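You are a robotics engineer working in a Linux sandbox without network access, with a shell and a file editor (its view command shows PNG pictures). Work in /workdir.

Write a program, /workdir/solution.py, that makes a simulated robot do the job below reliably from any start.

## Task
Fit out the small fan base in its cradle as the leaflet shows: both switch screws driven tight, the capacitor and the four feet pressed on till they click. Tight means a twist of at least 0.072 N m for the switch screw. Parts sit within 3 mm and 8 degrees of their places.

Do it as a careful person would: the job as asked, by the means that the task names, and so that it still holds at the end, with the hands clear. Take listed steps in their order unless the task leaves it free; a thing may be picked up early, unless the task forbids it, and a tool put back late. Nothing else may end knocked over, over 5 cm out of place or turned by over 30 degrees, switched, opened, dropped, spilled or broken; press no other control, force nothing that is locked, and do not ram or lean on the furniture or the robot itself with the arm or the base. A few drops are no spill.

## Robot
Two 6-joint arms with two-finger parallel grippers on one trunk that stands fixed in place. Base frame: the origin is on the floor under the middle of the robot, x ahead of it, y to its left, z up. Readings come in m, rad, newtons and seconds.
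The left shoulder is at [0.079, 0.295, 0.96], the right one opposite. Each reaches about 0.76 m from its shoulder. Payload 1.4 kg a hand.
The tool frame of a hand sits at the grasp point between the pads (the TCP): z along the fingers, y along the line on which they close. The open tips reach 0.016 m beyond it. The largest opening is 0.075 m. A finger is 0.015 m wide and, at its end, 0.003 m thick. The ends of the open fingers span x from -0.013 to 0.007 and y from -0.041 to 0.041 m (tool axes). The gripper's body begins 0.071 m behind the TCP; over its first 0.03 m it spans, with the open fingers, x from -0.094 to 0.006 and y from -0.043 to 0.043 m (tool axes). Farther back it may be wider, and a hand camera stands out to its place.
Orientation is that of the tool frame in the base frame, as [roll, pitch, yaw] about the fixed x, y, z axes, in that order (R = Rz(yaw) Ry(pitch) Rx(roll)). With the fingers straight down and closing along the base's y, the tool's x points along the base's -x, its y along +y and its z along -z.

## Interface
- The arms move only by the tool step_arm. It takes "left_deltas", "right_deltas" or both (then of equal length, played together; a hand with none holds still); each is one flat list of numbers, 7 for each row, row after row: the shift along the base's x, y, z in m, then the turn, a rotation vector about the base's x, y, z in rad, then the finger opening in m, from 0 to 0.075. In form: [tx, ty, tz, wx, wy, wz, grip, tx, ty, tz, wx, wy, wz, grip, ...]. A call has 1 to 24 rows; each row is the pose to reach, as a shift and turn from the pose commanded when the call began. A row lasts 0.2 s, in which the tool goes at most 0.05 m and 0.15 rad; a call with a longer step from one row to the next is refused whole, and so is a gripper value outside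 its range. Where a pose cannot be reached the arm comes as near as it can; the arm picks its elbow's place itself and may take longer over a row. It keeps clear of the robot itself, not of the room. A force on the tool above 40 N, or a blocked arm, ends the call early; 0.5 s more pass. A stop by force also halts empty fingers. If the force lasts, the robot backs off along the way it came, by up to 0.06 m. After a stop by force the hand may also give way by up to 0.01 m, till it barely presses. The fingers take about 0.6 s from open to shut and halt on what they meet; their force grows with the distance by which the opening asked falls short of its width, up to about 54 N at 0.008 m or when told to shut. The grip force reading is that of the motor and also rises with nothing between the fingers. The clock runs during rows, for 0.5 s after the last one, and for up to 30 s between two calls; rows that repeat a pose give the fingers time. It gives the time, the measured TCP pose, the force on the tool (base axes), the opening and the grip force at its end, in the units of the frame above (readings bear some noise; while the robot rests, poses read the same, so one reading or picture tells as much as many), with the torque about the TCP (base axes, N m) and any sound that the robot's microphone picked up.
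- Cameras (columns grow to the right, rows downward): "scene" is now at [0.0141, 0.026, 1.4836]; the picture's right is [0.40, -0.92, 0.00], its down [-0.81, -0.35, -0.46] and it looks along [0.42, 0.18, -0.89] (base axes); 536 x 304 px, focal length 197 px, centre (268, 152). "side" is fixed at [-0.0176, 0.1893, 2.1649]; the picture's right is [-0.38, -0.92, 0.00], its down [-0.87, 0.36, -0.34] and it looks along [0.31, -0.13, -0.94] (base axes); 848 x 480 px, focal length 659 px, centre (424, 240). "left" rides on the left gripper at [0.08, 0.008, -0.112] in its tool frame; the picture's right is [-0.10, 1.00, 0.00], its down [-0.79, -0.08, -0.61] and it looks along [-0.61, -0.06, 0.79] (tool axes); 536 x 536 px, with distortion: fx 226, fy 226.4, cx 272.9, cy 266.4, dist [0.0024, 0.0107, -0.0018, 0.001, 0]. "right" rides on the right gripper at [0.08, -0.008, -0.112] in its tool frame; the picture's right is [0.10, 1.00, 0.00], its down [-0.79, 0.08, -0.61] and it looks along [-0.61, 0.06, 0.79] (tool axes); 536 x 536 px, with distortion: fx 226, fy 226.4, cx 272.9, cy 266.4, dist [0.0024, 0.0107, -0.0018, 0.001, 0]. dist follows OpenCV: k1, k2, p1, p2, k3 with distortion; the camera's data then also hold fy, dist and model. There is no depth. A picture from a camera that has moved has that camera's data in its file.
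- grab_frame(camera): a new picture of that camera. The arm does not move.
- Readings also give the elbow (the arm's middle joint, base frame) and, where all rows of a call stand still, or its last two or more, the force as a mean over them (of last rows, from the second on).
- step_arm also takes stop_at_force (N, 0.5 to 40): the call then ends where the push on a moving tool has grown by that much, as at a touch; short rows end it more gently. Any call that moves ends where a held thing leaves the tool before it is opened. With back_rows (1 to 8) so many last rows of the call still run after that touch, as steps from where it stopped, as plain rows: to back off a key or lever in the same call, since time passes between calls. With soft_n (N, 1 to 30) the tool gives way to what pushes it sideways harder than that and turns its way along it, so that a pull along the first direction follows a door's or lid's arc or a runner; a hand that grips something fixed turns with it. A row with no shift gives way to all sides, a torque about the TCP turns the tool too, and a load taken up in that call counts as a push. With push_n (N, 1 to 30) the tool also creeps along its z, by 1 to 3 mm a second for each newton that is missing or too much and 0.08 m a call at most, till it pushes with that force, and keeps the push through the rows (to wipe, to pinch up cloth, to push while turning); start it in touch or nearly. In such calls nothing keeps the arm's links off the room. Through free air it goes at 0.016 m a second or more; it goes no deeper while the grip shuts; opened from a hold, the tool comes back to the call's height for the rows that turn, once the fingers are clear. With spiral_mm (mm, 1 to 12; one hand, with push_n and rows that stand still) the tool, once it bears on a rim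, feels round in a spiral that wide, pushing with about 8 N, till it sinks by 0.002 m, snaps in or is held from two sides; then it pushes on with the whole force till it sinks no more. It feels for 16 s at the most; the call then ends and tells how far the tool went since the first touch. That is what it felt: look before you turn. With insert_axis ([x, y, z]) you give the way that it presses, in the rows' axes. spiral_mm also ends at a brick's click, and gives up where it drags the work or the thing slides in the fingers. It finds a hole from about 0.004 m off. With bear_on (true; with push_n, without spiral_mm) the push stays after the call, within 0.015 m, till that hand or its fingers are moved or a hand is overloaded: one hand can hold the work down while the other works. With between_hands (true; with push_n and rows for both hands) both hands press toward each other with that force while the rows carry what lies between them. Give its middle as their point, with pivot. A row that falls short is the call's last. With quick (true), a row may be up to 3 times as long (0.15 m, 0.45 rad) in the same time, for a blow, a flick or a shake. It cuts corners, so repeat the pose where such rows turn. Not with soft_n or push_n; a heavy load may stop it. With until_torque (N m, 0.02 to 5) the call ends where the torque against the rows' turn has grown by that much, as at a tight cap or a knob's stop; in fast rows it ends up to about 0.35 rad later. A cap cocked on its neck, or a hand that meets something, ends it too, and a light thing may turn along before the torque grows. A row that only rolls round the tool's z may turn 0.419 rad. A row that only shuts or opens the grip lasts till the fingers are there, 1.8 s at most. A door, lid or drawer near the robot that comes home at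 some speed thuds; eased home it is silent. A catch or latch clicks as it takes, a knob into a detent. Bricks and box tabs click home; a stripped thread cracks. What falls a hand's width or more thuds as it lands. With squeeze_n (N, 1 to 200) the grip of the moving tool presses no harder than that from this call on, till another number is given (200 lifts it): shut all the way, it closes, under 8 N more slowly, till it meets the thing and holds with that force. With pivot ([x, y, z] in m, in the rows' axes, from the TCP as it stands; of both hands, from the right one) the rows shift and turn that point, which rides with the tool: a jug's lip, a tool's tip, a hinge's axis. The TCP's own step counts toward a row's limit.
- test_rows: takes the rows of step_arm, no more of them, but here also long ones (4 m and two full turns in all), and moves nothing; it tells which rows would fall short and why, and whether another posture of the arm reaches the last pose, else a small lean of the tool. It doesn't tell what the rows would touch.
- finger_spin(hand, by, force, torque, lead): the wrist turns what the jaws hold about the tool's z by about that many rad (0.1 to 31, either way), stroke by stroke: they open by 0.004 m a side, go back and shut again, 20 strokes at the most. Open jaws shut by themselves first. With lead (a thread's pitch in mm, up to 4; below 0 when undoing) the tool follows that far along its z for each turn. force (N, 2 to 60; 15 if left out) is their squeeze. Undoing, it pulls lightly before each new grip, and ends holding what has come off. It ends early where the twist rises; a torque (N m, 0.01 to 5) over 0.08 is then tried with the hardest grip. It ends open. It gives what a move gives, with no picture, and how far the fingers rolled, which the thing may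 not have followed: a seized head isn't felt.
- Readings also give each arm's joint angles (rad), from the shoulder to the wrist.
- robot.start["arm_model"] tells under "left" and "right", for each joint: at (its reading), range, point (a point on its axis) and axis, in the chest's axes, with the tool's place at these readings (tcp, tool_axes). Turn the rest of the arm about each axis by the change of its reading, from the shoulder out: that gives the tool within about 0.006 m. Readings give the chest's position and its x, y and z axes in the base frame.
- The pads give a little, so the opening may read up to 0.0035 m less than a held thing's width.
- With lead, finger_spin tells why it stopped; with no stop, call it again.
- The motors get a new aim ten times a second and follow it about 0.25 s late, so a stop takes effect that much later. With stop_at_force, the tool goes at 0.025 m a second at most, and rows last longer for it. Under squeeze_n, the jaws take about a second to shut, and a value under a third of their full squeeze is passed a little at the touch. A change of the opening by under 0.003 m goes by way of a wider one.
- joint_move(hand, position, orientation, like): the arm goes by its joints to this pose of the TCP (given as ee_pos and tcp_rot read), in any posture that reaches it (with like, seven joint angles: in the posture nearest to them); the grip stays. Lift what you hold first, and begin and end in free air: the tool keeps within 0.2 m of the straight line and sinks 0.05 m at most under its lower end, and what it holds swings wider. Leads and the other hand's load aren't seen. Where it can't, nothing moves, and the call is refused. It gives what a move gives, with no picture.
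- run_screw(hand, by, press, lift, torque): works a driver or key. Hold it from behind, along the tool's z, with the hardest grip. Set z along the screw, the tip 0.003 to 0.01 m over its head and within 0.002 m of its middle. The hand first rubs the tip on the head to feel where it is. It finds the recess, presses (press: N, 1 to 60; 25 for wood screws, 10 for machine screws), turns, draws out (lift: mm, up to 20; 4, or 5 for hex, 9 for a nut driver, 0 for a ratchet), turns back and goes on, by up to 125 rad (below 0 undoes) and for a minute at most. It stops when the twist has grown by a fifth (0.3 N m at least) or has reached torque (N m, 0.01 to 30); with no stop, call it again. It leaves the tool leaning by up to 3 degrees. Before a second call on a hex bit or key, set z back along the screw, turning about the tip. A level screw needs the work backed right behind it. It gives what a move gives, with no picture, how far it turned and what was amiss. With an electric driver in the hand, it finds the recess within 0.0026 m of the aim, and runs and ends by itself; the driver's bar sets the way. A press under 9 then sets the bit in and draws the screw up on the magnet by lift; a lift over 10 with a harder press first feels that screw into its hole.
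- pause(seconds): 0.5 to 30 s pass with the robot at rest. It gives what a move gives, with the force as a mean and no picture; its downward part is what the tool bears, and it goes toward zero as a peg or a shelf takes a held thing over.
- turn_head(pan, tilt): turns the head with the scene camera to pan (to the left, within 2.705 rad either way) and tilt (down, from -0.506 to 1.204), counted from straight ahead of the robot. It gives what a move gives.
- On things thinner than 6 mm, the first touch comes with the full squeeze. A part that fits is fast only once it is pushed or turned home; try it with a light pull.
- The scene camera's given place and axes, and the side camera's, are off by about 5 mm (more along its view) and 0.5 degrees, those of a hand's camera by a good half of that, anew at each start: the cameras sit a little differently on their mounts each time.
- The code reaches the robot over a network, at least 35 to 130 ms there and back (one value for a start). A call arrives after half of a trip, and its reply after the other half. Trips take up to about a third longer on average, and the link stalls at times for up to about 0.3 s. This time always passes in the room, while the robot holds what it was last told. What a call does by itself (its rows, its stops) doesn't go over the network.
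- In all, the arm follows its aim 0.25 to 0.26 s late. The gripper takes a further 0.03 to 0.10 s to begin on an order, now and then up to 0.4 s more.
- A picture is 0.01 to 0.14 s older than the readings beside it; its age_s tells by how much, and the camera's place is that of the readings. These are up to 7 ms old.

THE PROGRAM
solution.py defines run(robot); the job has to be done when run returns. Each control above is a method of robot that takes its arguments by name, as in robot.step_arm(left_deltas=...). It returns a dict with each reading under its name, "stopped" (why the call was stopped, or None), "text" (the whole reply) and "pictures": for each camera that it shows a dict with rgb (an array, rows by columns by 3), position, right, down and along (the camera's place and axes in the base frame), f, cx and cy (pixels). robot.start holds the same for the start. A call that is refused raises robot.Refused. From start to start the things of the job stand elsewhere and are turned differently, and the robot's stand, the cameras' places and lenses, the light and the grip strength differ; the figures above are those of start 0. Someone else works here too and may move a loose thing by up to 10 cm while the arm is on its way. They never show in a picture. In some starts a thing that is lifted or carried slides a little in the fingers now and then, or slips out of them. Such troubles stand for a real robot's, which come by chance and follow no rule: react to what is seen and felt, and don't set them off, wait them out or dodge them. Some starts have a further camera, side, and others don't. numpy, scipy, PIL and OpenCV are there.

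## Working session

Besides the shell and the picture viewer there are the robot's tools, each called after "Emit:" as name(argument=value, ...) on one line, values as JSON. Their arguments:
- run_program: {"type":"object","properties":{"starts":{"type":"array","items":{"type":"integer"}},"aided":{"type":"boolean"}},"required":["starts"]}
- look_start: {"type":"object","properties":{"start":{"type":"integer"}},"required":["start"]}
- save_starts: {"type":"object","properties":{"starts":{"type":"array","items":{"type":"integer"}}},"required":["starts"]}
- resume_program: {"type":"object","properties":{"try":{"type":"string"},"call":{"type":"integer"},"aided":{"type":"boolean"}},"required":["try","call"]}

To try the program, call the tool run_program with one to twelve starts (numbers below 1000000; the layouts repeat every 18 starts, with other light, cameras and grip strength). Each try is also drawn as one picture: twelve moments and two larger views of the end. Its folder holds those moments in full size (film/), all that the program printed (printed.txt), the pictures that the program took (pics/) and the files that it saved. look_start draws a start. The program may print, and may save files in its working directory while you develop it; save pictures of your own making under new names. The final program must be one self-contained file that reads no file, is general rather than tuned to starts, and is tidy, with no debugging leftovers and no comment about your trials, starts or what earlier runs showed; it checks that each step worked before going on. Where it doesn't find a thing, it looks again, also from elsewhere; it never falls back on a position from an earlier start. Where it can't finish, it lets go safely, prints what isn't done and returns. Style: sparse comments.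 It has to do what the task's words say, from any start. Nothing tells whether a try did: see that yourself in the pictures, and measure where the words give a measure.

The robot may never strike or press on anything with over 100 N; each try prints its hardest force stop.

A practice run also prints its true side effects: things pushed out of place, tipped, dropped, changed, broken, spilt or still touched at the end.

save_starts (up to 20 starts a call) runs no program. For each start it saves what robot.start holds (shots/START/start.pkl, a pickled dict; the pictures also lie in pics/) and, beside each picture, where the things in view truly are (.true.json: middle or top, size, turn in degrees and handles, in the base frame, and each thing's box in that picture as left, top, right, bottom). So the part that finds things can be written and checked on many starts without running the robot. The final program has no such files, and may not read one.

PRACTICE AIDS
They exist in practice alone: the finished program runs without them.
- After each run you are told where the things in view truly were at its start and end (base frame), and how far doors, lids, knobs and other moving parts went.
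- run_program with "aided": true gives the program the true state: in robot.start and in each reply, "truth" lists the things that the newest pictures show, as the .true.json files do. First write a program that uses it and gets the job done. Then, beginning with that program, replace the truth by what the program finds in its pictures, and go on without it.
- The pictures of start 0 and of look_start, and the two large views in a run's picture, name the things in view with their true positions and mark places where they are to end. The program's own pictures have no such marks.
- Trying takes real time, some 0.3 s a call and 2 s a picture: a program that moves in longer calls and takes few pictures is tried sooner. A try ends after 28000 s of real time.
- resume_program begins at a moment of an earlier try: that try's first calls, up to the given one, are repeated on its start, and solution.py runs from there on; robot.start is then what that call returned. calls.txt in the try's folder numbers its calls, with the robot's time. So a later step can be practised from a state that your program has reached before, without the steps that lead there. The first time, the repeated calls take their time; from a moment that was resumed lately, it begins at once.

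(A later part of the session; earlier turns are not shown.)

```bash
cd /workdir && sed -n 180,206p src/arm.py; cat src/rake.py; cat src/devlog.py; cat tmp/e.py
```

```text
    def dip(self, depth, force=0.0, at=None):
        """Lower the tool by the shoulder alone, on an arc that the other joints' friction keeps exact."""
        ease, step = self.ease(self.q, -EZ * force, at), -depth / self.chain.jacobian(self.q)[2, 1]
        self.play[1] = np.sign(step)
        aim = ease + np.eye(6)[1] * (step + 1.1 * self.friction(self.q)[1] * np.sign(step))
        self.send([(ease + aim) / 2, aim, aim])

    def pulse(self, step, more=0):
        """Move some joints by a small step, while friction keeps the others where they are."""
        before, ease = self.q, self.ease(self.q)
        kick = np.sign(step) * (BREAKAWAY + self.friction(self.q) - FRICTION + more) + step / GAIN
        self.send([ease + kick] * 2 + [ease + step], quick=True)
        self.play = np.clip(self.play + (self.q - before) / 0.003, -1, 1)

    def settle(self, goal, weights, offset=0, tries=10):
        """Pulse the joints that serve best, till the tool's weighted error (shift and turn, base axes) is under 1.
        goal gives the wanted pose anew after each pulse, as the play in the gears shows only in pictures."""
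        more, errors = np.zeros((2, 6)), []
        for turn in range(tries + 1):
            T, tool = goal(), self.tool()
            error = weights @ np.r_[(T - tool)[:3, 3], rotvec(T[:3, :3] @ tool[:3, :3].T)] + offset
            errors.append(np.linalg.norm(error))
            if errors[-1] < 1 or turn == tries or turn > 3 and min(errors[-4:]) > max(2.5, 0.9 * errors[-5]):
                return errors[-1]
            J, best = weights @ self.chain.jacobian(self.q + self.errors[:6]), (np.inf, None)
            risk = 0.02 + 0.15 * np.sum((J * SCATTER) ** 2, 0)


# ---------------------------------------------------------------- raking far parts within reach

# the far end of the switch's flange; z runs up the switch and x points away from the hand
BLADE = pose(np.c_[-EZ, EX, -EY], (0, 0.069, 0.0015))


def grip_cost(bench, thing):
    return min((grip_costs(bench, arm, thing, thing.T, 0.009)[0] + thing.kind.grips[2]).min() for arm in bench.arms)


class Slope:
    """How far a part has to slide from each place, round the other things, to where it is easily gripped."""
    STEP, LOW, CELLS = 0.005, np.array([-0.2, -0.3, 0.004]), (76, 120, 1)

    def __init__(self, bench, thing):
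        self.thing, self.back = thing, inv(bench.base)
        size = thing.shape.ball[3] if thing.kind.round else 0.8 * np.linalg.norm(thing.skin[:, :2] - thing.at[:2], axis=1).max()
        grid = apply(bench.base, np.indices(self.CELLS).reshape(3, -1).T * self.STEP + self.LOW)
        room = [shape.depth(apply(inv(T), grid + EZ * z)) - 0.006 * (shape in (SCREW, FOOT))
                for shape, T in bench.solids() if T is not thing.T and shape is not SWITCH for z in (0, 0.01)]
        self.room = np.minimum(np.min(room, 0), bench.clutter.distance(grid)).reshape(self.CELLS[:2]) - size
        away = np.min([np.linalg.norm(grid[:, :2] - arm.root[:2], axis=1) for arm in bench.arms], 0).reshape(self.room.shape)
        wall = beyond_wall(apply(self.back, grid)).reshape(self.room.shape) - size
        toll = self.STEP * (1 + 1.5 * np.clip(1 - self.room / 0.012, 0, 9) ** 2 + 30 * np.maximum(0, away - 0.68) + 30 * np.maximum(0, 0.035 - wall))
        self.way = 8 * (np.maximum(0, away - 0.54) + np.maximum(0, 0.04 - wall) + np.maximum(0, 0.015 - self.room))
        for _ in range(90):
            self.way = np.minimum.reduce([self.way] + [ndimage.minimum_filter(self.way, footprint=near) + toll * length for near, length in
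                                                       ((ndimage.generate_binary_structure(2, 1), 1), (np.ones((3, 3)), 1.4))])
        self.left = self.read(self.way, [thing.at])[0]

    def read(self, field, pts):
        return ndimage.map_coordinates(field, ((apply(self.back, pts) - self.LOW) / self.STEP).T[:2], order=1, mode='nearest')

    def ways(self):
        """Straight slides that help: the direction, the lengths that are free, and what is left after each."""
        at, lengths = self.thing.at, np.arange(0, 0.051 if self.thing.kind.round else 0.071, 0.01)
        for angle in np.arange(24) * math.pi / 12:
            line = at + np.outer(lengths, (math.cos(angle), math.sin(angle), 0))
            room, left = self.read(self.room, line), self.read(self.way, line)
            n = np.cumprod(room > min(0, room[0] - 0.002)).sum()
            if left[:n].min() < left[0] - 0.006:
                n = left[:n].argmin() + 1
                yield angle, lengths[:n], left[:n] - left[0]


class Stroke:
    """The blade is let down at the start, and goes along the way: over the gap to the thing, and then on by the length."""

    def __init__(self, cost, thing, start, way, gap, length):
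        self.cost, self.thing, self.start, self.way, self.gap, self.length = cost, thing, start, way, gap, length


def best_stroke(bench, arm, held, slope):
    """The best way to push or pull the part with the switch held so; None if there is none."""
    thing, switch = slope.thing, next(t for t in bench.things if t.shape is SWITCH)
    G, best, hull = inv(held @ BLADE), None, apply(thing.T, thing.shape.hull)
    pts = apply(held, SWITCH.skin)
    balls = np.vstack([hand_balls(27, arm.side), np.c_[pts, np.zeros(len(pts))]])
    saved, switch.T = switch.T, None
    for angle, lengths, gains in slope.ways():
        way, starts, costs, gaps = np.array([math.cos(angle), math.sin(angle), 0]), [], [], []
        for pulled, skew, lean, aside in itertools.product((0, 1), np.radians(np.arange(-45, 46, 15)), (-0.45, -0.3, -0.15, 0, 0.15), (0, -0.005, 0.005)):
            turn = flat(0, 0, 0, angle + skew + math.pi * pulled)
            ahead = turn[:3, 0] * (1 - 2 * pulled)
            behind = np.max((thing.at - hull) @ ahead + (hull[:, 2] - TABLE) * np.maximum(0, lean * (2 * pulled - 1)))
            gap = 0.007 + 0.013 * (pulled and hull[:, 2].max() > TABLE + 0.02)
            at = np.r_[thing.at[:2], TABLE] + turn[:3, 1] * aside - (ahead + way) / (1 + ahead @ way) * behind - way * gap
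            starts.append(pose(turn[:3, :3] @ rot(-EY * lean), at))
            costs.append((skew / 0.45) ** 2 + (lean / 0.4) ** 2 + (aside / 0.006) ** 2)
            gaps.append(gap)
        starts, costs, gaps = np.array(starts), np.array(costs), np.array(gaps)
        # the way down, and then along, a little above the bench
        moves = np.array([[EZ * 0.045, EZ * 0.022, EZ * 0.006] + [EZ * 0.006 + way * (gap + s) for s in lengths] for gap in gaps])
        tools = np.repeat((starts @ G)[:, None], moves.shape[1], 1)
        tools[..., :3, 3] += moves
        q, spare = arm.reach(tools.reshape(-1, 4, 4))
        ok = np.cumprod(spare.reshape(tools.shape[:2]) > 0.04, 1) > 0
        ok[~ok[:, 4]] = False
        room = np.zeros(ok.shape)
        for k in range(ok.shape[1]):
            if ok[:, k].any():
                room[ok[:, k], k] = bench.room(arm, tools[ok[:, k], k], balls, but=thing if k > 2 else None, alone=True)
                ok[:, k:] &= room[:, k:k + 1] > 0.002
        tight = np.maximum.accumulate(3 * np.maximum(0, 1 - room / 0.006) ** 2 + 6 * np.maximum(0, 0.85 - q[:, 2].reshape(ok.shape)) ** 2, 1)
        total = np.where(ok[:, 3:] & (gains < -0.006), costs[:, None] + tight[:, 3:] + np.maximum(gains, -0.08) * 100, np.inf)
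        k, n = np.unravel_index(total.argmin(), total.shape)
        if total[k, n] < (best.cost if best else np.inf):
            best = Stroke(total[k, n], thing, starts[k], way, gaps[k], lengths[n])
            best.dbg = (math.degrees(wrap(angle - yaw_of(bench.base))), lengths[n] * 1e3, math.degrees(wrap(yaw_of(starts[k]) - angle)), -math.degrees(math.asin(-starts[k][2, 0])), costs[k], tight[k, 3 + n], gains[n] * 1e3)
    switch.T = saved
    return best


def rake(bench, arm, stroke):
    """Make the stroke, and find the part again."""
    switch, thing, way = arm.load, stroke.thing, stroke.way

    def tool(height, along=0.0):
        return shifted(stroke.start, EZ * height + way * along) @ inv(switch.held @ BLADE)

    def tip():
        return (switch.held @ BLADE)[:3, 3]

    def blade(tag=None):
        view = watch_load(bench.look(arm))
        at = apply(arm.tool(), tip()) - stroke.start[:3, 3]
        if tag:
            say(tag, 'along %.0f aside %.1f z %.1f' % (at @ way * 1e3, at @ np.cross(EZ, way) * 1e3, at[2] * 1e3), 'base %.2f' % view.share, tru(thing.name.split()[-1], thing.at), tru('switch'),
                pic=(view, SWITCH, view.load) if tag != ' draw' else None)
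        return at

    def watched(height):
        blade()
        return tool(height)

    bench.park(bench.other(arm))
    if not bench.travel(arm, arm.solve(tool(0.045))[0]):
        return
    arm.follow([arm.solve(watched(0.035))[0]], pace=0.3)
    aim(arm, lambda: watched(0.028), tip(), 0.004, 2.5, 60, 100, 5)
    arm.follow([arm.solve(tool(0.01))[0]], pace=0.3)
    aim(arm, lambda: watched(0), tip(), 0.006, 2.5, 60, 100, 5)
    arm.dip(blade(' over')[2] + 0.001)
    stops = np.linspace(0, stroke.gap + stroke.length, int((stroke.gap + stroke.length) / 0.02) + 2)
    pull, at = way * 0.5 - EZ * 0.8, blade(' down')
    for start, stop in zip(stops, stops[1:]):
        arm.shake([arm.solve(tool(0, s))[0] for s in (start, stop, stop)], [0.9] * 8, pull, tip())
        at = blade(' draw')
        pull -= np.clip(60 * (at - way * stop), -0.4, 0.4) * (1, 1, at[2] > 0.002)
    clear = arm.solve(shifted(arm.tool(), EZ * 0.006 - way * 0.005))[0]
    arm.follow([clear, bench.raised(arm, clear, 0.02), bench.raised(arm, clear, 0.04)], pace=0.3)
    recover(bench, thing, thing.at + way * (at @ way - stroke.gap))
    say('raked', thing.name, thing.rest, apply(inv(bench.base), thing.at)[:2] * 1e3, thing.at, tru(thing.name.split()[-1], thing.at))


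def fetch_rake(bench, arm, switch, costs):
    goals = [(costs if other is arm else costs + np.inf, [None] * len(costs), np.zeros(len(costs))) for other in bench.arms]
    for _ in range(6):
        move = next_move(bench, switch, goals)
        if move is None:
            return
        if move.rest is not None:
            carry_out(bench, switch, move)
        else:
            bench.park(bench.other(arm))
            if take(bench, move, switch):
                return


def gather(bench):
    """Draw the parts that no hand can grip where they lie to where one can, with the switch for a rake."""
    switch = next(t for t in bench.things if t.shape is SWITCH)
    G, _, own = switch.kind.grips
    B = inv(BLADE) @ G
    costs = np.where((B[:, 2, 3] > 0.1) & (B[:, 1, 1] > 0.9) & (B[:, 0, 2] > 0), ((B[:, 2, 2] + 0.25) / 0.15) ** 2, np.inf)
    usual, holder = inv(G[(costs + own).argmin()]), None
    far = [t for t in bench.things if t is not switch and any(t.name == seat.name for seat in SEATS)]
    tries = dict.fromkeys(far, 0)
    for _ in range(24):
        for arm in bench.arms:
            arm.fix = np.eye(4)
        far = [t for t in far if tries[t] < 10 and grip_cost(bench, t) > 7]
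        slopes = [Slope(bench, t) for t in far]
        strokes = [(stroke.cost + 3 * (arm is not holder) + 10 * slope.left, arm, stroke) for slope in slopes for arm in bench.arms
                   for stroke in [best_stroke(bench, arm, switch.held if arm is holder else usual, slope)] if stroke]
        if not strokes:
            break
        _, arm, stroke = min(strokes, key=lambda s: s[0])
        say('stroke', stroke.thing.name, arm.name, 'cost %.1f' % stroke.cost, np.array(stroke.dbg), [t.name for t in far])
        tries[stroke.thing] += 1
        try:
            if arm is holder:
                rake(bench, arm, stroke)
            else:
                lay_down(bench, holder)
                fetch_rake(bench, arm, switch, costs)
        except Dropped:
            look_for_dropped(bench, next(arm for arm in bench.arms if arm.load))
        holder = next((arm for arm in bench.arms if arm.load), None)
    lay_down(bench, holder)


def lay_down(bench, arm):
    thing = arm and arm.load
    if thing and not put_aside(bench, arm):
        recover(bench, thing, thing.at)


import pickle, time, traceback, os, base64, zlib
np.set_printoptions(precision=1, suppress=True, linewidth=200)
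SPY = None
class Enough(BaseException): pass
CAP = 1e9
class Spy:
    def __init__(s, robot):
        global SPY
        SPY = s
        s._r = robot; s.start = robot.start; s.Refused = robot.Refused; s.calls = []; s.n = 0; s.t = 0; s.truth = None; s.log = open('log.txt', 'w'); s.pics = 0
    def __getattr__(s, k):
        f = getattr(s._r, k)
        def g(**kw):
            s.n += 1
            if s.t > CAP: raise Enough()
            o = f(**kw); s.t = o.get('t', s.t)
            if o.get('truth') is not None: s.truth = o['truth']
            s.pics += k == 'grab_frame'
            if o.get('stopped') or extra(o.get('text', '')) and k != 'grab_frame': say('  !!', k, extra(o['text'])[:300])
            s.calls.append((k, kw, {a: ({c: {x: y for x, y in p.items() if x != 'rgb'} for c, p in b.items()} if a == 'pictures' else b) for a, b in o.items()}))
            return o
        return g
def extra(text):
    return ' | '.join(l for l in text.split('\n') if l and not l.startswith(('left', 'right', 'chest', 'head', 't:', 'stops so far')))
def draw(v, shape, T, size=300):
    uv = v.project(apply(T, shape.hull)); lo, hi = uv.min(0), uv.max(0); c = (lo + hi) / 2; r = min(max(hi - lo) / 2 * 1.25 + 14, 270); k = size / (2 * r)
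    M = np.array([[k, 0, k * (0.5 - c[0] + r) - 0.5], [0, k, k * (0.5 - c[1] + r) - 0.5]])
    im = cv2.warpAffine(v.rgb, M, (size, size), flags=cv2.INTER_CUBIC).astype(np.float32)
    im = (255 * np.clip(im / max(np.percentile(im, 99.5), 1), 0, 1) ** 0.8).astype(np.uint8)[..., ::-1].copy()
    idx = v.visible(shape, T)
    if len(idx):
        for p in v.project(apply(T, shape.P[idx])) @ M[:, :2].T + M[:, 2]:
            cv2.circle(im, (int(p[0] * 16), int(p[1] * 16)), 12, (255, 0, 255), -1, cv2.LINE_AA, 4)
    return im[::-1, ::-1].copy()
def say(*words, pic=None):
    line = '%d %.0fs ' % (SPY.n, SPY.t) + ' '.join(np.array2string(w, precision=2 if abs(w).max() <= 1 else 1) if isinstance(w, np.ndarray) and w.size else str(w) for w in words)
    print(line, file=SPY.log, flush=True)
    for i, p in enumerate([] if pic is None else pic if isinstance(pic, list) else [pic]):
        im = draw(*p); cv2.putText(im, '%d %s' % (SPY.n, words[0]), (3, 14), 0, 0.5, (0, 0, 255), 1)
        cv2.imwrite('dbg_%04d_%d.jpg' % (SPY.n, i), im)
def freeze(bench):
    arms = [{k: v for k, v in a.__dict__.items() if k not in ('robot', 'chain', 'load')} | {'chain': a.chain.__dict__, 'load': bench.things.index(a.load) if a.load else None} for a in bench.arms]
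    things = [{k: v for k, v in t.__dict__.items() if k not in ('kind', 'shape')} for t in bench.things]
    rest = {k: v for k, v in bench.__dict__.items() if k not in ('robot', 'arms', 'things', 'rig', 'clutter')}
    sight = [(bench.arms.index(s[0]),) + s[1:] for s in bench.rig.sightings]
    return dict(arms=arms, things=things, rest=rest, sight=sight, base=bench.rig.base, clutter=(bench.clutter.back, np.packbits(bench.clutter.field < 0)), floor=np.packbits(bench.clutter.floor == 0), n=SPY.n if SPY else 0, done=[s.done for s in SEATS])
def thaw(robot, d):
    W = Bench.__new__(Bench); W.__dict__.update(d['rest']); W.robot = robot; W.things = []; W.arms = []
    for t in d['things']:
        th = Thing(t['name'], None, 0); th.__dict__.update(t); W.things.append(th)
    for a in d['arms']:
        A = Arm.__new__(Arm); A.__dict__.update(a); A.dbg = []; A.robot = robot; A.chain = Chain.__new__(Chain); A.chain.__dict__.update(a['chain'])
        A.load = None if a['load'] is None else W.things[a['load']]; W.arms.append(A)
    W.rig = Rig(W.arms, d['base']); W.rig.sightings = [(W.arms[s[0]],) + s[1:] for s in d['sight']]
    W.clutter = Clutter.__new__(Clutter); W.clutter.back = d['clutter'][0]
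    solid = np.unpackbits(d['clutter'][1])[:np.prod(Clutter.CELLS)].reshape(Clutter.CELLS) > 0
    W.clutter.field = ndimage.distance_transform_edt(~solid).astype(np.float32) * Clutter.STEP - 0.002
    fl = np.unpackbits(d['floor'])[:104 * 200].reshape(104, 200) > 0 if 'floor' in d else solid.any(2)
    W.clutter.floor = ndimage.distance_transform_edt(~fl).astype(np.float32) * Clutter.STEP
    for a in W.arms: a.__dict__.setdefault('tint_doubt', 0.4)
    W.__dict__.setdefault('sighted', [])
    for s, d in zip(SEATS, d.get('done', [])): s.done = d
    return W
def checkpoint(bench, tag):
    pickle.dump(freeze(bench), open('state_%s.pkl' % tag, 'wb')); say('CHECKPOINT', tag)
def resumed(robot):
    d = pickle.loads(zlib.decompress(base64.b64decode(STATE))); robot.n = d['n']
    return thaw(robot, d)
def finish(robot):
    import resource
    print('calls', robot.n, 'pics', robot.pics, 't', robot.t, 'cpu', round(time.process_time()), 'MB', resource.getrusage(0).ru_maxrss // 1024)
    pickle.dump(dict(calls=robot.calls, start=robot.start), open('log.pkl', 'wb'))
def trouble():
    say('EXC', traceback.format_exc()[-700:] if not isinstance(sys.exc_info()[1], Trouble) else sys.exc_info()[1])
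def tru(name, near=None):
    L = [t for t in SPY.truth or [] if name in t['name'] and 'centre' in t and (name != 'screw' or 'driver' not in t['name'])]
    if near is not None: L = sorted(L, key=lambda t: np.linalg.norm(t['centre'] - near))[:1]
    return [(t['centre'], t['yaw'], t['tilt']) for t in L]
def tru_in(bench, thing, goal):
    """true centre of the thing less the model's centre in the seat, corrected by the true base"""
    L = tru(thing.name if 'key' not in thing.name else thing.name.split()[0], apply(goal, thing.kind.middle))
    if not L: return ''
    return 'TRUE %s tilt %s' % (np.round((np.array(L[0][0]) - apply(goal, thing.kind.middle)) * 1e3).astype(int).tolist(), L[0][2])
import sys
START = int(os.getcwd().split('start')[-1]) if 'start' in os.getcwd() else 0
SHORT={'ballast weight':'weight','cord grommet':'grommet','piano switch':'switch','push-in foot':'foot','run capacitor':'capacitor','switch screw':'screw','terminal block':'terminal','vented base plate':'plate','yellow cross screwdriver':'driver'}
def patch(W):
    """compare the survey with the truth, and mend it"""
    seen=[]
    for L in [SPY.start.get('truth')]+[c[2].get('truth') for c in SPY.calls]:
        for t in L or []:
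            if 'centre' in t and not any(o['name']==t['name'] and np.linalg.norm(np.subtract(o['centre'],t['centre']))<0.004 for o in seen): seen.append(t)
    b=[t for t in seen if t['name']=='small fan base']
    if not b: return say('no base in truth')
    b=b[0];M=W.base@inv(flat(b['centre'][0],b['centre'][1],TABLE,yaw_of(W.base)+wrap(math.radians(b['yaw']+90)-yaw_of(W.base),math.pi)))
    good=[t for t in W.things if 'block' in t.name]
    for t in seen:
        n=SHORT.get(t['name'],t['name'].replace('piano ',''))
        if n not in KINDS or 'block' in n: continue
        c=apply(M,t['centre']);k=KINDS[n];r=int(np.argmin([abs(np.degrees(np.arccos(R[2,2]))-t['tilt']) for R in k.rests]))
        m=[x for x in W.things if x.name==n and np.linalg.norm((x.at-c)[:2])<0.008 and x.rest==r and (k.round or abs(wrap(yaw_of(x.T)-math.radians(t['yaw']+90)-yaw_of(M),math.pi))<0.2)]
        if m: good.append(m[0])
        else:
            say('PATCH',n,apply(inv(W.base),c)*1e3,t['yaw'],t['tilt'],'had',[(apply(inv(W.base),x.at)*1e3,x.rest) for x in W.things if x.name==n])
def steps(W,todo):
    for k in todo:
        t0=time.time()
        try:
            if k=='D':
                D=Driving(W);D.MOST=4;D.run(SEATS[5:7])
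            elif k=='F':
                D=Driving(W);D.run(SEATS[5:7])
            elif k=='G':
                D=Driving(W);D.run(SEATS[5:6])
            elif k=='K': gather(W)
            elif k=='B': bring_feet_round(W)
            elif k=='R':
                D=Driving(W);D.fetch(SEATS[5:7]);D.put_back()
            else: fit_part(W,SEATS[k])
        except Exception:
            trouble()
            for a in W.arms:
                if a.load:
                    t=a.load;a.load=None;t.T=None;t.fitted=True;W.park(a);a.fingers(OPEN)
            if not isinstance(k,str): SEATS[k].done=True
        say('STEP',k,'real %.0f s'%(time.time()-t0));checkpoint(W,str(k))
FEET=['B',11,12,13,14,15]
TODO={0:[4,5,6,'D'],1:[10,4,5,'G'],3:FEET,4:[0,2,4,5,6,'D'],5:[8,4,5,'G'],6:[4,5,6,'D'],7:FEET,8:[9,4,5,'G'],11:FEET,13:[2,9,4,5,6],15:[9,4,5,'G'],16:[4,5,6,'D']}
CAP=1350
def run(robot):
    robot=Spy(robot)
    try:
        W=Bench(robot);survey(W);patch(W);checkpoint(W,'survey')
        steps(W,['K']+TODO[START%18])
        for a in W.arms: W.park(a)
    except Enough: say('CAP')
    except Exception: trouble()
    finish(robot)
```

```bash
cd /workdir && cat src/find.py
```

```text
# ---------------------------------------------------------------- finding the parts

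COMPASS = np.array([[math.cos(a), math.sin(a)] for a in np.arange(16) * math.pi / 8])
FAMILY = {GREY: (GREY, BENCH), RED: (RED,), YELLOW: (YELLOW,), BLUE: (BLUE,), GREEN: (GREEN, MAT), WOOD: (WOOD,)}
BENCH_TOP = np.array([(x, y, 0) for x in np.arange(-0.18, 0.14, 0.008) for y in np.arange(-0.32, 0.32, 0.008)])
USUALLY_AT = {'plate': (0, 0.3, 0), 'driver': (0.1, -0.3, 0)}


def paint(view, mask, shape, T, value=1):
    M = inv(view.T) @ T
    for corners in shape.corners:
        X = apply(M, corners)
        if (X[:, 2] > 0.005).sum() > 2:
            uv = view.pixels(X[X[:, 2] > 0.005])
            cv2.fillConvexPoly(mask, cv2.convexHull(np.round(uv * 8).astype(np.int32)), value, shift=3)
    return mask


def grown(mask, by):
    return cv2.dilate(mask.astype(np.uint8), cv2.getStructuringElement(cv2.MORPH_ELLIPSE, (2 * by + 1,) * 2)) > 0


def sort_colours(bench, view):
    """Gives the view a colour name for each pixel, its shade against the bench, and a mask of what stands out."""
    top = apply(bench.base, BENCH_TOP)
    top = top[view.inside(view.project(top)) & (apply(inv(view.T), top)[:, 2] > 0.02)]
    L = np.log(view.img + 6)
    hue = np.stack([L[..., 0] - L[..., 1], L[..., 2] - L[..., 1]], -1)
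    arm, (x, y) = view.arm, np.round(view.project(top[~view.hidden(top)])).astype(int).T
    bare = hue[y, x][(L[y, x, 1] > 3.8) & (np.linalg.norm(hue[y, x] - arm.tint, axis=1) < arm.tint_doubt)]
    if len(bare) > 60:
        arm.tint, arm.tint_doubt = np.median(bare, 0), 0.1
    tint = arm.tint
    view.colour = np.array([cdist(row - tint, HUES, 'sqeuclidean').argmin(1) for row in hue], np.uint8)
    light, plain = L[::4, ::4, 1], (view.colour[::4, ::4] == BENCH) & (L[::4, ::4, 1] > 3.6)
    weight = plain
    for _ in range(2):
        share = cv2.GaussianBlur(weight.astype(np.float32), (0, 0), 7)
        level = (cv2.GaussianBlur(light * weight, (0, 0), 7) + 5e-3) / (share + 1e-3)
        weight = plain & (abs(light - level) < 0.2)
    view.shade = (L[..., 1] - cv2.resize(level, L.shape[1::-1])).astype(np.float16)
    view.odd = (view.colour != BENCH) | (view.shade < -0.6) | (view.shade > 0.22)


class Blob:
    def __init__(self, view, pixels, unsure):
        reach = pixels @ COMPASS.T
        ends = pixels[reach.argmax(0)]
        self.reach, self.middle = reach.max(0) + 0.4, pixels.mean(0)
        self.sure = ~unsure[ends[:, 1], ends[:, 0]]
        self.shade = float(np.median(view.shade[pixels[:, 1], pixels[:, 0]]))


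def blobs(view, colour, hidden):
    mask = view.odd & np.isin(view.colour, FAMILY[colour]) & ~hidden
    others = view.odd & ~mask & ~hidden & (cv2.erode(view.odd.astype(np.uint8), np.ones((5, 5))) > 0)
    strong = np.isin(view.colour, (RED, YELLOW, BLUE, TEAL, GREEN, WOOD)) & others
    strong = cv2.morphologyEx(strong.astype(np.uint8), cv2.MORPH_OPEN, np.ones((4, 4)))
    if colour == GREY:
        mask &= ~grown(strong & (view.colour != WOOD), 2)
    unsure = grown(hidden, 2) | (grown(strong, 3) if colour == GREY else False) | (grown(others, 2) if colour == WOOD else False)
    unsure[:3], unsure[-3:], unsure[:, :3], unsure[:, -3:] = True, True, True, True
    solid = cv2.morphologyEx(mask.astype(np.uint8), cv2.MORPH_CLOSE, np.ones((3, 3)))
    if colour != GREY:
        solid = cv2.morphologyEx(solid, cv2.MORPH_OPEN, np.ones((3, 3)))
    count, names, stats, _ = cv2.connectedComponentsWithStats(solid)
    for k in np.nonzero(stats[1:, 4] > 14)[0] + 1:
        x, y, w, h = stats[k, :4]
        yield Blob(view, np.argwhere(names[y:y + h, x:x + w] == k)[:, ::-1] + (x, y), unsure)


def guesses(view, blob, kind, floor):
    """Ways the part could lie to cover the blob, as (misfit, rest, pose), the best first."""
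    out = []
    if blob.sure.sum() < 9:
        return out
    for index, rest in enumerate(kind.rests):
        upright = abs(rest[2, 2]) > 0.99
        yaws = np.arange(0, 2 * math.pi / (len(kind.turns) if upright else 1) - 1e-6, math.pi / 12)
        turned_ = np.array([flat(0, 0, floor, a) @ rest for a in yaws])
        pts = kind.blob @ turned_[:, :3, :3].transpose(0, 2, 1) + turned_[:, None, :3, 3]
        level = (pts[0, :, 2].max() + pts[0, :, 2].min()) / 2
        middle, weight = np.tile(blob.middle, (len(yaws), 1)), blob.sure + 0.02
        solver = np.linalg.pinv(COMPASS * weight[:, None]) * weight
        for turn in range(3):
            at = view.on_level(middle, level) * (1, 1, 0)
            uv = view.project((pts + at[:, None]).reshape(-1, 3)).reshape(len(yaws), -1, 2)
            reach = (uv @ COMPASS.T).max(1)
            step = (blob.reach - reach) @ solver.T
            left = blob.reach - reach - step @ COMPASS.T
            left -= np.clip(np.average(left, 1, weight), -0.5, 0.5 if kind.colour == GREY else 1.2)[:, None]
            size = (reach[:, :8] + reach[:, 8:]).mean(1)
            misfit = np.sqrt(np.mean(np.where(blob.sure, left, np.maximum(left, 0)) ** 2, 1) * 16 / blob.sure.sum()) / (size + 10)
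            middle = middle + step
            if misfit.min() > 0.2:
                break
        at = view.on_level(middle, level) * (1, 1, 0)
        dips = np.nonzero((misfit <= np.roll(misfit, 1)) & (misfit <= np.roll(misfit, -1)) & (misfit < 0.085))[0]
        out += [(misfit[k], index, shifted(turned_[k], at[k])) for k in dips]
    return sorted(out, key=lambda g: g[0] + 0.012 * (g[1] > 0))


def lying(kind, T, slack=0.004, spin=0.2, sink=0.0):
    """The stiffness of a pose on the bench, for fit_edges."""
    R = np.kron(np.eye(2), T[:3, :3])
    height, lean = kind.give
    stiff = R.T @ np.diag(1 / np.square([slack, slack, max(height * MM, sink), lean, lean, spin])) @ R
    stiff[5, 5] += 1e6 * kind.round
    return stiff


@functools.lru_cache(None)
def screw_facets():
    """Small patches of the screw's surface: their places, and their normals scaled by their areas."""
    line, ring = np.array([(0, 0), *SCREW_PROFILE, (16, 0)]) * (MM, MM / 2), np.c_[disc(2, n=40), np.zeros(40)]
    pts, normals = [], []
    for a, b in zip(line, line[1:]):
        n = math.ceil(math.dist(a, b) / 0.0005)
        for z, r in a + np.outer(np.arange(n) + 0.5, b - a) / n:
            pts.append(ring * r + EZ * z)
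            normals.append((ring * (b - a)[0] - EZ * (b - a)[1]) / n * r * math.pi / 20)
    return np.vstack(pts), np.vstack(normals)


class Glint:
    """A screw mirrors its ground, except on the faces that mirror the room: these show as a greyer patch round the place."""

    def __init__(self, view, at, within):
        self.view, self.scale = view, view.f[0] / max(0.05, apply(inv(view.T), at)[2])
        self.size = 2 * int((within + 0.011) * self.scale) + 1
        self.corner = np.round(view.project(at)[0]) - self.size // 2
        uv = np.indices((self.size,) * 2)[::-1].transpose(1, 2, 0) + self.corner
        L, ground = np.log(view.colours(uv) + 6), HUES[TEAL if at[2] > TABLE + 0.035 else BENCH]
        hue, way = L[..., ::2] - L[..., 1:2] - view.arm.tint - ground, HUES[GREY] - ground
        grey = hue @ way / (way @ way)
        grey -= np.median(grey[abs(grey) < 0.6]) if (abs(grey) < 0.6).any() else 0
        width = int(0.013 * self.scale) | 1
        large = cv2.morphologyEx((grey > 0.45).astype(np.uint8), cv2.MORPH_OPEN, cv2.getStructuringElement(cv2.MORPH_ELLIPSE, (width, width)))
        hands = paint(view, np.zeros(view.rgb.shape[:2], np.uint8), *view.hiders[0][:2])
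        unknown = grown(large, 1) | grown(cv2.remap(hands, *np.float32(uv.transpose(2, 0, 1)), cv2.INTER_NEAREST), 2) | (abs(hue @ unit(way[::-1] * (1, -1))) > 0.3)
        uv = uv.reshape(-1, 2)
        unknown |= (view.hidden(view.on_level(uv, at[2])) | ~view.inside(uv)).reshape(grey.shape)
        self.known = np.float32(~unknown)
        self.field = np.float32(np.clip(grey / 0.65, 0, 1) - 0.45) * self.known

    def template(self, T):
        eye, (pts, normals) = apply(inv(T), self.view.T[:3, 3]), screw_facets()
        ray = unit(KINDS['screw'].middle - eye)
        facing = -normals @ ray
        ok = facing > 0
        ok[ok] = ~SCREW.blocks(pts[ok], eye, -0.0003)
        rise = (ray + 2 * normals * (facing / np.sum(normals ** 2, 1))[:, None]) @ T[2, :3]
        shine = np.maximum(np.clip(0.5 + 2 * rise, 0, 1), 0.6 * (pts[:, 2] < 0.0118))
        uv, half = self.view.project(apply(T, np.vstack([KINDS['screw'].middle, pts[ok]]))), int(0.011 * self.scale)
        picture = np.histogram2d(*(uv[1:] - uv[0]).T[::-1], [np.arange(-half - 0.5, half + 1)] * 2, weights=(shine * facing)[ok])[0]
        return cv2.GaussianBlur(np.float32(picture * self.scale ** 2), (0, 0), 0.7), uv[0] - self.corner

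    def match(self, T, doubt):
        """Slide the screw over the patch; doubt: how far it may be from T along x, y and z. The share tells how well it is filled."""
        template, centre = self.template(T)
        at = apply(T, KINDS['screw'].middle)
        J = (self.view.project(at + np.eye(3) * MM) - self.view.project(at)).T / MM * doubt
        moves = (np.indices(self.field.shape)[::-1].transpose(1, 2, 0) - centre) @ np.linalg.pinv(J).T
        match = cv2.filter2D(self.field, -1, template, borderType=cv2.BORDER_CONSTANT) / (0.001 * self.scale) ** 2
        score = match - 0.6 * np.sum(moves ** 2, 2)
        best = np.unravel_index(score.argmax(), score.shape)
        weight = np.exp((score - score[best]) / 0.7)
        area = cv2.filter2D(self.known, -1, template, borderType=cv2.BORDER_CONSTANT)[best] / (0.001 * self.scale) ** 2
        return Fit(shifted(T, np.average(moves, (0, 1), weight[..., None] * np.ones(3)) * doubt), None, 0.2 + 2 * match[best] / (area + 3), area, score[best])


def screw_ways(views, at):
    """The ways a screw near the point may lie, as (score, rest, pose), by the closest pictures together; the best first."""
    views = [v for v in views if v.inside(v.project(at))[0] and apply(inv(v.T), at)[2] > 0.05 and not v.hidden(at[None])[0]] or views
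    first, *others = [Glint(view, at, 0.012) for view in sorted(views, key=lambda v: math.dist(v.T[:3, 3], at))[:4]]
    floor, ways = TABLE + FLOOR * MM * (at[2] > TABLE + 0.035), []
    for rest, yaw in [(0, 0), (2, 0)] + [(1, k * math.pi / 12) for k in range(24)]:
        fit = first.match(flat(at[0], at[1], floor, yaw) @ KINDS['screw'].rests[rest], (0.004, 0.004, 0.0003))
        ways.append((fit.score + sum(glint.match(fit.T, 0.002).score for glint in others) - (0, 1.5, 7)[rest], rest, fit.T))
    return sorted(ways, key=lambda way: -way[0])


def lead(ways, T):
    """By how much the ways in which the screw points as at T are ahead of the others."""
    alike = np.array([way[2][:3, 2] @ T[:3, 2] > 0.8 for way in ways])
    scores = np.array([way[0] for way in ways])
    return scores[alike].max(initial=-99) - scores[~alike].max()


class Sighting(Thing):
    def __init__(self, name, rest, fit, score, view):
        super().__init__(name, fit.T, rest)
        self.share, self.score, self.view, self.middle = fit.share, score, view, self.at
        self.weight = 1 / np.linalg.norm(self.middle - view.T[:3, 3]) ** 2

    def matches(self, other, within):
        return self.name == other.name and (self.rest == other.rest or self.name == 'screw') and math.dist(self.middle, other.middle) < within


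def sightings(view, names, hidden, where, floor=TABLE):
    """The parts of these names that the picture may show at places which pass the test where."""
    out = []
    for colour in {KINDS[name].colour for name in names}:
        for blob in blobs(view, colour, hidden):
            if view.rays(blob.middle)[0, 2] > -0.15 or not where(view.on_level(blob.middle, floor + 0.012)[0]):
                continue
            options = [(misfit + 0.012 * (rest > 0), name, rest, T) for name in names
                       if KINDS[name].colour == colour and KINDS[name].off_shade(blob.shade) < 0.35
                       for misfit, rest, T in guesses(view, blob, KINDS[name], floor)[:3]]
            options.sort(key=lambda o: o[0])
            for misfit, name, rest, T in options[:4]:
                if misfit < options[0][0] + 0.03:
                    kind = KINDS[name]
                    reaches = (8, 6, 4, 3, 2, 1.5) if kind.shape.ball[3] > 0.04 else (3, 2, 1.5, 1.5)
                    fit = fit_edges(kind.shape, T, [view], lying(kind, T), reaches)
                    score = fit.share - 7 * misfit - kind.off_shade(blob.shade) - 0.015 * (~blob.sure).sum()
                    out.append(Sighting(name, rest, fit, score, view))
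                    out[-1].dbg = (fit.share, misfit, blob.shade, blob.sure.sum())
    return out


def plate_sightings(view, base, hidden):
    """The plate is too large to show as a whole blob: its outline is slid over the picture as seen from above."""
    kind, step, size = KINDS['plate'], 0.004, (140, 270)
    pts = apply(base, np.indices((*size, 1)).reshape(3, -1).T * step + (-0.3, -0.54, 0.013))
    X = apply(inv(view.T), pts)
    uv = view.pixels(X)
    ok = view.inside(uv) & (X[:, 2] > 0.02) & (np.linalg.norm(X, axis=1) < 0.6)
    x, y = np.round(uv[ok]).astype(int).T
    field = np.zeros(len(pts), np.float32)
    field[ok] = np.where((view.colour[y, x] == GREY) & (view.shade[y, x] < -0.1), 1, -1) * ~hidden[y, x]
    if (field > 0).sum() < 800:
        return []
    cells, best = (np.indices((69, 69, 1)).reshape(3, -1).T - (34, 34, 0)) * step, (1.15, None)
    for yaw in np.radians(np.arange(0, 180, 6)):
        d = kind.shape.depth(cells @ rot(EZ * yaw) + EZ * 0.001)
        inner, ring = d < 0, (d > 0.002) & (d < 0.014)
        match = cv2.filter2D(field.reshape(size), -1, (inner / inner.sum() - ring / ring.sum()).reshape(69, 69), borderType=cv2.BORDER_CONSTANT)
        if match.max() > best[0]:
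            best = match.max(), flat(*(pts[match.argmax()] - EZ * 0.003), yaw_of(base) + yaw)
    if best[1] is None:
        return []
    fit = fit_edges(kind.shape, best[1], [view], lying(kind, best[1]), (8, 6, 5, 4, 3, 2, 1.5, 1.5))
    return [Sighting('plate', 0, fit, fit.share * best[0] / 1.7, view)]


def agree(seen, wanted, tipped):
    """Sort sightings into things, the best attested first. wanted: how many there are of each name; tipped: the odds of a block on its side."""
    wanted, found = dict(wanted), []
    seen = [s for s in seen if s.score > 0.2]
    while True:
        best = (0.0, None)
        for seed in seen:
            if wanted.get(seed.name, 0) > 0:
                near, votes = 0.006 + 0.1 * KINDS[seed.name].shape.ball[3], {}
                for s in seen:
                    if s.matches(seed, near):
                        votes[s.view] = max(votes.get(s.view, 0), (s.score - 0.2) ** 2 * s.weight * (1 if not s.rest else 0.75 if s.kind.round else tipped))
                merit = sum(votes.values()) + votes[seed.view] * seed.score
                best = (merit, seed) if merit > best[0] else best
        merit, seed = best
        if seed is None:
            return found
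        seed.merit = merit
        found.append(seed)
        wanted[seed.name] -= 1
        back, shape = inv(seed.T), KINDS[seed.name].shape
        seen = [s for s in seen if shape.depth(apply(back, [s.at]))[0] > 0.006 or {s.name, seed.name} == {'driver', 'tool block'}]


class Clutter:
    """The space taken by whatever else stands on the bench, carved out of the pictures."""
    STEP, LOW, CELLS = 0.005, np.array([-0.32, -0.56, 0.003]), (104, 200, 20)

    def __init__(self, base, views, things):
        self.back = inv(base)
        cells = (*self.CELLS[:2], 10)
        pts = apply(base, np.indices(cells).reshape(3, -1).T * self.STEP + self.LOW)
        empty, filled, low = np.zeros(len(pts), bool), np.zeros(len(pts), int), np.arange(len(pts))
        for view, known in views:
            X = apply(inv(view.T), pts[low])
            uv = view.pixels(X)
            ok = view.inside(uv) & (X[:, 2] > 0.02) & (np.linalg.norm(X, axis=1) < 0.5)
            x, y = np.round(uv[ok]).astype(int).T
            odd = cv2.morphologyEx((view.odd & (view.colour != MAT)).astype(np.uint8), cv2.MORPH_OPEN, np.ones((3, 3))) > 0
            empty[low[ok]] |= ~grown(odd | known, 2)[y, x]
            filled[low[ok]] += (odd & ~known)[y, x]
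            low = low[~empty[low]]
        solid = ndimage.binary_opening(((filled > 1) & ~empty).reshape(cells), np.ones((2, 2, 1)))
        floor = pts[::cells[2]]
        taken = solid.any(2)
        for plate in (t for t in things if t.name == 'plate'):
            taken |= (plate.shape.depth(apply(inv(plate.T), floor) * (1, 1, 0)) < 0.01).reshape(taken.shape)
        self.floor = ndimage.distance_transform_edt(~taken).astype(np.float32) * self.STEP
        # among the parts of the job, what is left over is shadow or lies flat
        own = ConvexHull(np.vstack([apply(base, CRADLE.hull)] + [apply(t.T, t.shape.hull) for t in things])[:, :2]).equations
        solid[((floor[:, :2] @ own[:, :2].T + own[:, 2]).max(1) < 0.02).reshape(taken.shape)] = False
        solid = np.pad(solid, ((0, 0), (0, 0), (0, self.CELLS[2] - cells[2])))
        solid[0, 0, 0] = True
        self.field = ndimage.distance_transform_edt(~solid).astype(np.float32) * self.STEP - 0.002

    def distance(self, pts):
        cell = (apply(self.back, pts) - self.LOW) / self.STEP
        return ndimage.map_coordinates(self.field, cell.T, order=1, mode='nearest') + np.maximum(cell[:, 2] - self.CELLS[2], 0) * self.STEP

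    def bare(self, pts):
        """How far round the points the bench top is bare."""
        return ndimage.map_coordinates(self.floor, ((apply(self.back, pts) - self.LOW) / self.STEP).T[:2], order=1, mode='nearest')


def screened(bench, view, wide=False, but=()):
    """The pixels in which the robot, the fixtures or the known things may stand."""
    if not hasattr(view, 'odd'):
        sort_colours(bench, view)
    hands, rest, leaflet = np.zeros((3,) + view.odd.shape, np.uint8)
    paint(view, hands, hand_shape(round(view.gap / MM)), view.tool)
    paint(view, hands, hand_shape(round(view.beside[1] / MM)), view.beside[0])
    if view.load is not None:
        paint(view, hands, view.arm.load.shape, view.load)
    for shape, T in bench.solids():
        if shape not in but:
            paint(view, leaflet if shape is LEAFLET else rest, shape, T)
    leaflet = grown(leaflet, 2) & ~np.isin(view.colour, (YELLOW, WOOD, BENCH))
    return grown(hands, 4) | leaflet | (grown(rest, 3) if wide else grown(rest & view.odd, 1))


def floor_sightings(bench, view, name):
    """What has fallen into the base stands out against its teal floor."""
    inner, blank = copy.copy(view), np.zeros((2,) + view.odd.shape, np.uint8)
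    inner.odd, inner.shade = view.colour != TEAL, np.full(view.odd.shape, KINDS[name].shade)
    inner.colour = np.select([~inner.odd, (view.colour == MAT) & (KINDS[name].colour == GREY)], [BENCH, GREY], view.colour.astype(int))
    hidden = screened(bench, inner, but=(BASE, CRADLE)) | grown(paint(view, blank[0], HOLES, bench.base), 1)
    hidden |= paint(view, blank[1], INSIDE, bench.base) == 0
    return sightings(inner, [name], hidden, lambda p: beyond_wall(apply(inv(bench.base), p)) < 0, TABLE + FLOOR * MM)


def study(bench, view, names):
    def on_bench(p):
        x, y, _ = apply(inv(bench.base), p)
        return -0.35 < x < 0.3 and -0.55 < y < 0.45 and np.linalg.norm(p - view.T[:3, 3]) < 0.55

    bench.dress(view)
    view.hiders += [(BASE, bench.base, 0), (CRADLE, bench.base, 0)]
    hidden, small = screened(bench, view), [name for name in names if name != 'plate']
    seen = sightings(view, small, hidden, on_bench)
    seen += plate_sightings(view, bench.base, hidden) if 'plate' in names else []
    seen += floor_sightings(bench, view, small[0]) if bench.things and small else []
    vars(view).pop('img', None)
    return seen


def glance(bench, target, distance, **how):
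    """A picture of the point by the nearer hand."""
    for arm in sorted(bench.arms, key=lambda a: np.linalg.norm(target - a.root)):
        bench.park(bench.other(arm))
        view = bench.look_at(arm, target, distance, **how)
        if view is not None:
            return view
    return None


def search(bench, wanted, views, near=None):
    """Find the wanted things: in the pictures at hand, by a closer look at what is in doubt, and by looking round."""
    seen = [s for view in views for s in study(bench, view, list(wanted))]
    spots = [(-0.16, y, 0) for y in (0, -0.25, 0.25)] + [(0.115, y, 0) for y in (0.05, -0.05, 0.15, -0.15, -0.3)] + [(0, 0.3, 0), (0, -0.3, 0)]
    spots, checked, tipped = list(apply(bench.base, spots)), [], 0.6 if bench.things else 0.15
    if near is not None:
        spots = [np.r_[near[:2] + 0.09 * d, TABLE] for d in [np.zeros(2), *COMPASS[2::4]]] + spots
    for _ in range(28):
        found = [s for s in agree(seen, wanted, tipped) if s.merit > 0.15]
        missing = [name for name in wanted if sum(s.name == name for s in found) < wanted[name] and 'block' not in name]
        if not bench.things and any(s.name == 'driver' and s.merit > 1 for s in found):
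            bench.sighted, bench.ceiling = [(s.shape, s.T) for s in found], TABLE + 0.045
        looks = [sum(math.dist(s.at, p) < 0.02 for p in checked) for s in found]
        odd = [s.rest > 0 and s.name != 'screw' for s in found]
        doubtful = [(s, n) for s, n, o in zip(found, looks, odd) if n < (s.merit < 12 and o) + (s.merit < 5 or o) and 'block' not in s.name]
        say('search', [(s.name, s.rest, round(float(s.merit), 1)) for s in found if s.merit < 9 or s.rest], 'missing', missing)
        if doubtful:
            s, n = doubtful[0]
            checked.append(s.at)
            view = glance(bench, s.at, 0.13 + 1.6 * s.shape.ball[3], show=s.skin, spin=1.1 if n else None)
        elif missing and spots:
            k = min(range(len(spots)), key=lambda k: np.linalg.norm(spots[k] - apply(bench.base, USUALLY_AT[missing[0]]))) \
                if missing[0] in USUALLY_AT and near is None else 0
            spot = spots.pop(k)
            spot = spot + EZ * (FLOOR * MM * (beyond_wall(apply(inv(bench.base), spot)) < 0) + 0.005)
            view = glance(bench, spot, 0.32 if 'plate' in missing else 0.22, show=spot + np.c_[COMPASS * 0.02, np.zeros(16)])
        else:
            break
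        if view is not None:
            views.append(view)
            new = study(bench, view, list(wanted))
            if doubtful and not view.hidden(s.at[None])[0] and not any(o.matches(s, 0.008 + 0.1 * s.shape.ball[3]) and o.score > 0.3 for o in new):
                for o in seen:
                    o.weight *= 0.01 if o.matches(s, 0.015) else 1
            seen += new
    found = agree(seen, wanted, tipped)
    for screw in (s for s in found if s.name == 'screw' and s.merit > 0.15):
        for spin in (1.2, -1.2, None):
            ways = screw_ways(views, screw.at)
            _, screw.rest, screw.T = ways[0]
            say('screw ways', screw.rest, 'score %.0f lead %.1f' % (ways[0][0], lead(ways, screw.T)), screw.T[:3, 2], tru('screw', screw.at))
            if spin is None or lead(ways, screw.T) > 6:
                break
            view = glance(bench, screw.at, 0.14, show=screw.skin, spin=spin, slant=0.6)
            views += [view] * (view is not None)
    return found


def recover(bench, thing, near, views=()):
    """Find a thing again that is not where it was."""
    thing.T = None
    found = search(bench, {thing.name: 1}, list(views), near)
    if not found or found[0].merit < 0.15:
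        raise Missing('the %s is not to be found' % thing.name)
    thing.T, thing.rest = found[0].T, found[0].rest


def survey(bench):
    """Calibrate both arms on the base, and find every part."""
    views = []
    for arm in bench.arms:
        arm.anchor()
        bench.park(arm)
    bench.find_base()
    for arm in bench.arms:
        own = []
        for spin, tilt, grip in ((0, 0.2, OPEN), (1.3, 0.2, 0.05), (-1.3, 0.2, 0.03), (0, 0.7, OPEN)):
            arm.grip = grip
            own.append(bench.look_at(arm, apply(bench.base, (0, 0, 0.06)), 0.24, spin=spin, tilt=tilt))
        arm.grip = 0.02
        spots = [(-0.16, 0.22, 0.24), (-0.17, 0, 0.24), (0.12, 0.06, 0.24), (0.02, 0.28, 0.32), (0.12, -0.12, 0.24)] if arm.side > 0 else \
            [(-0.17, -0.12, 0.24), (-0.14, -0.32, 0.24), (0.11, -0.3, 0.28), (0.1, -0.14, 0.24)]
        own += [bench.look_at(arm, apply(bench.base, (x, y, 0)), distance) for x, y, distance in spots]
        own = [view for view in own if view is not None]
        arm.measure_mount(own)
        for view in own:
            vars(view).pop('img', None)
        views += own
        bench.park(arm)
    for _ in range(3):
        bench.rig.improve()
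    bench.learning = False
    for s in search(bench, {name: NUMBER.get(name, 1) for name in KINDS}, views):
        bench.things.append(Thing(s.name, s.T, s.rest))
    bench.clutter = Clutter(bench.base, [(view, screened(bench, view, True)) for view in views], bench.things)
    bench.sighted, bench.ceiling, bench.front = [], TABLE, min(apply(inv(bench.base), t.at)[0] for t in bench.things)
```

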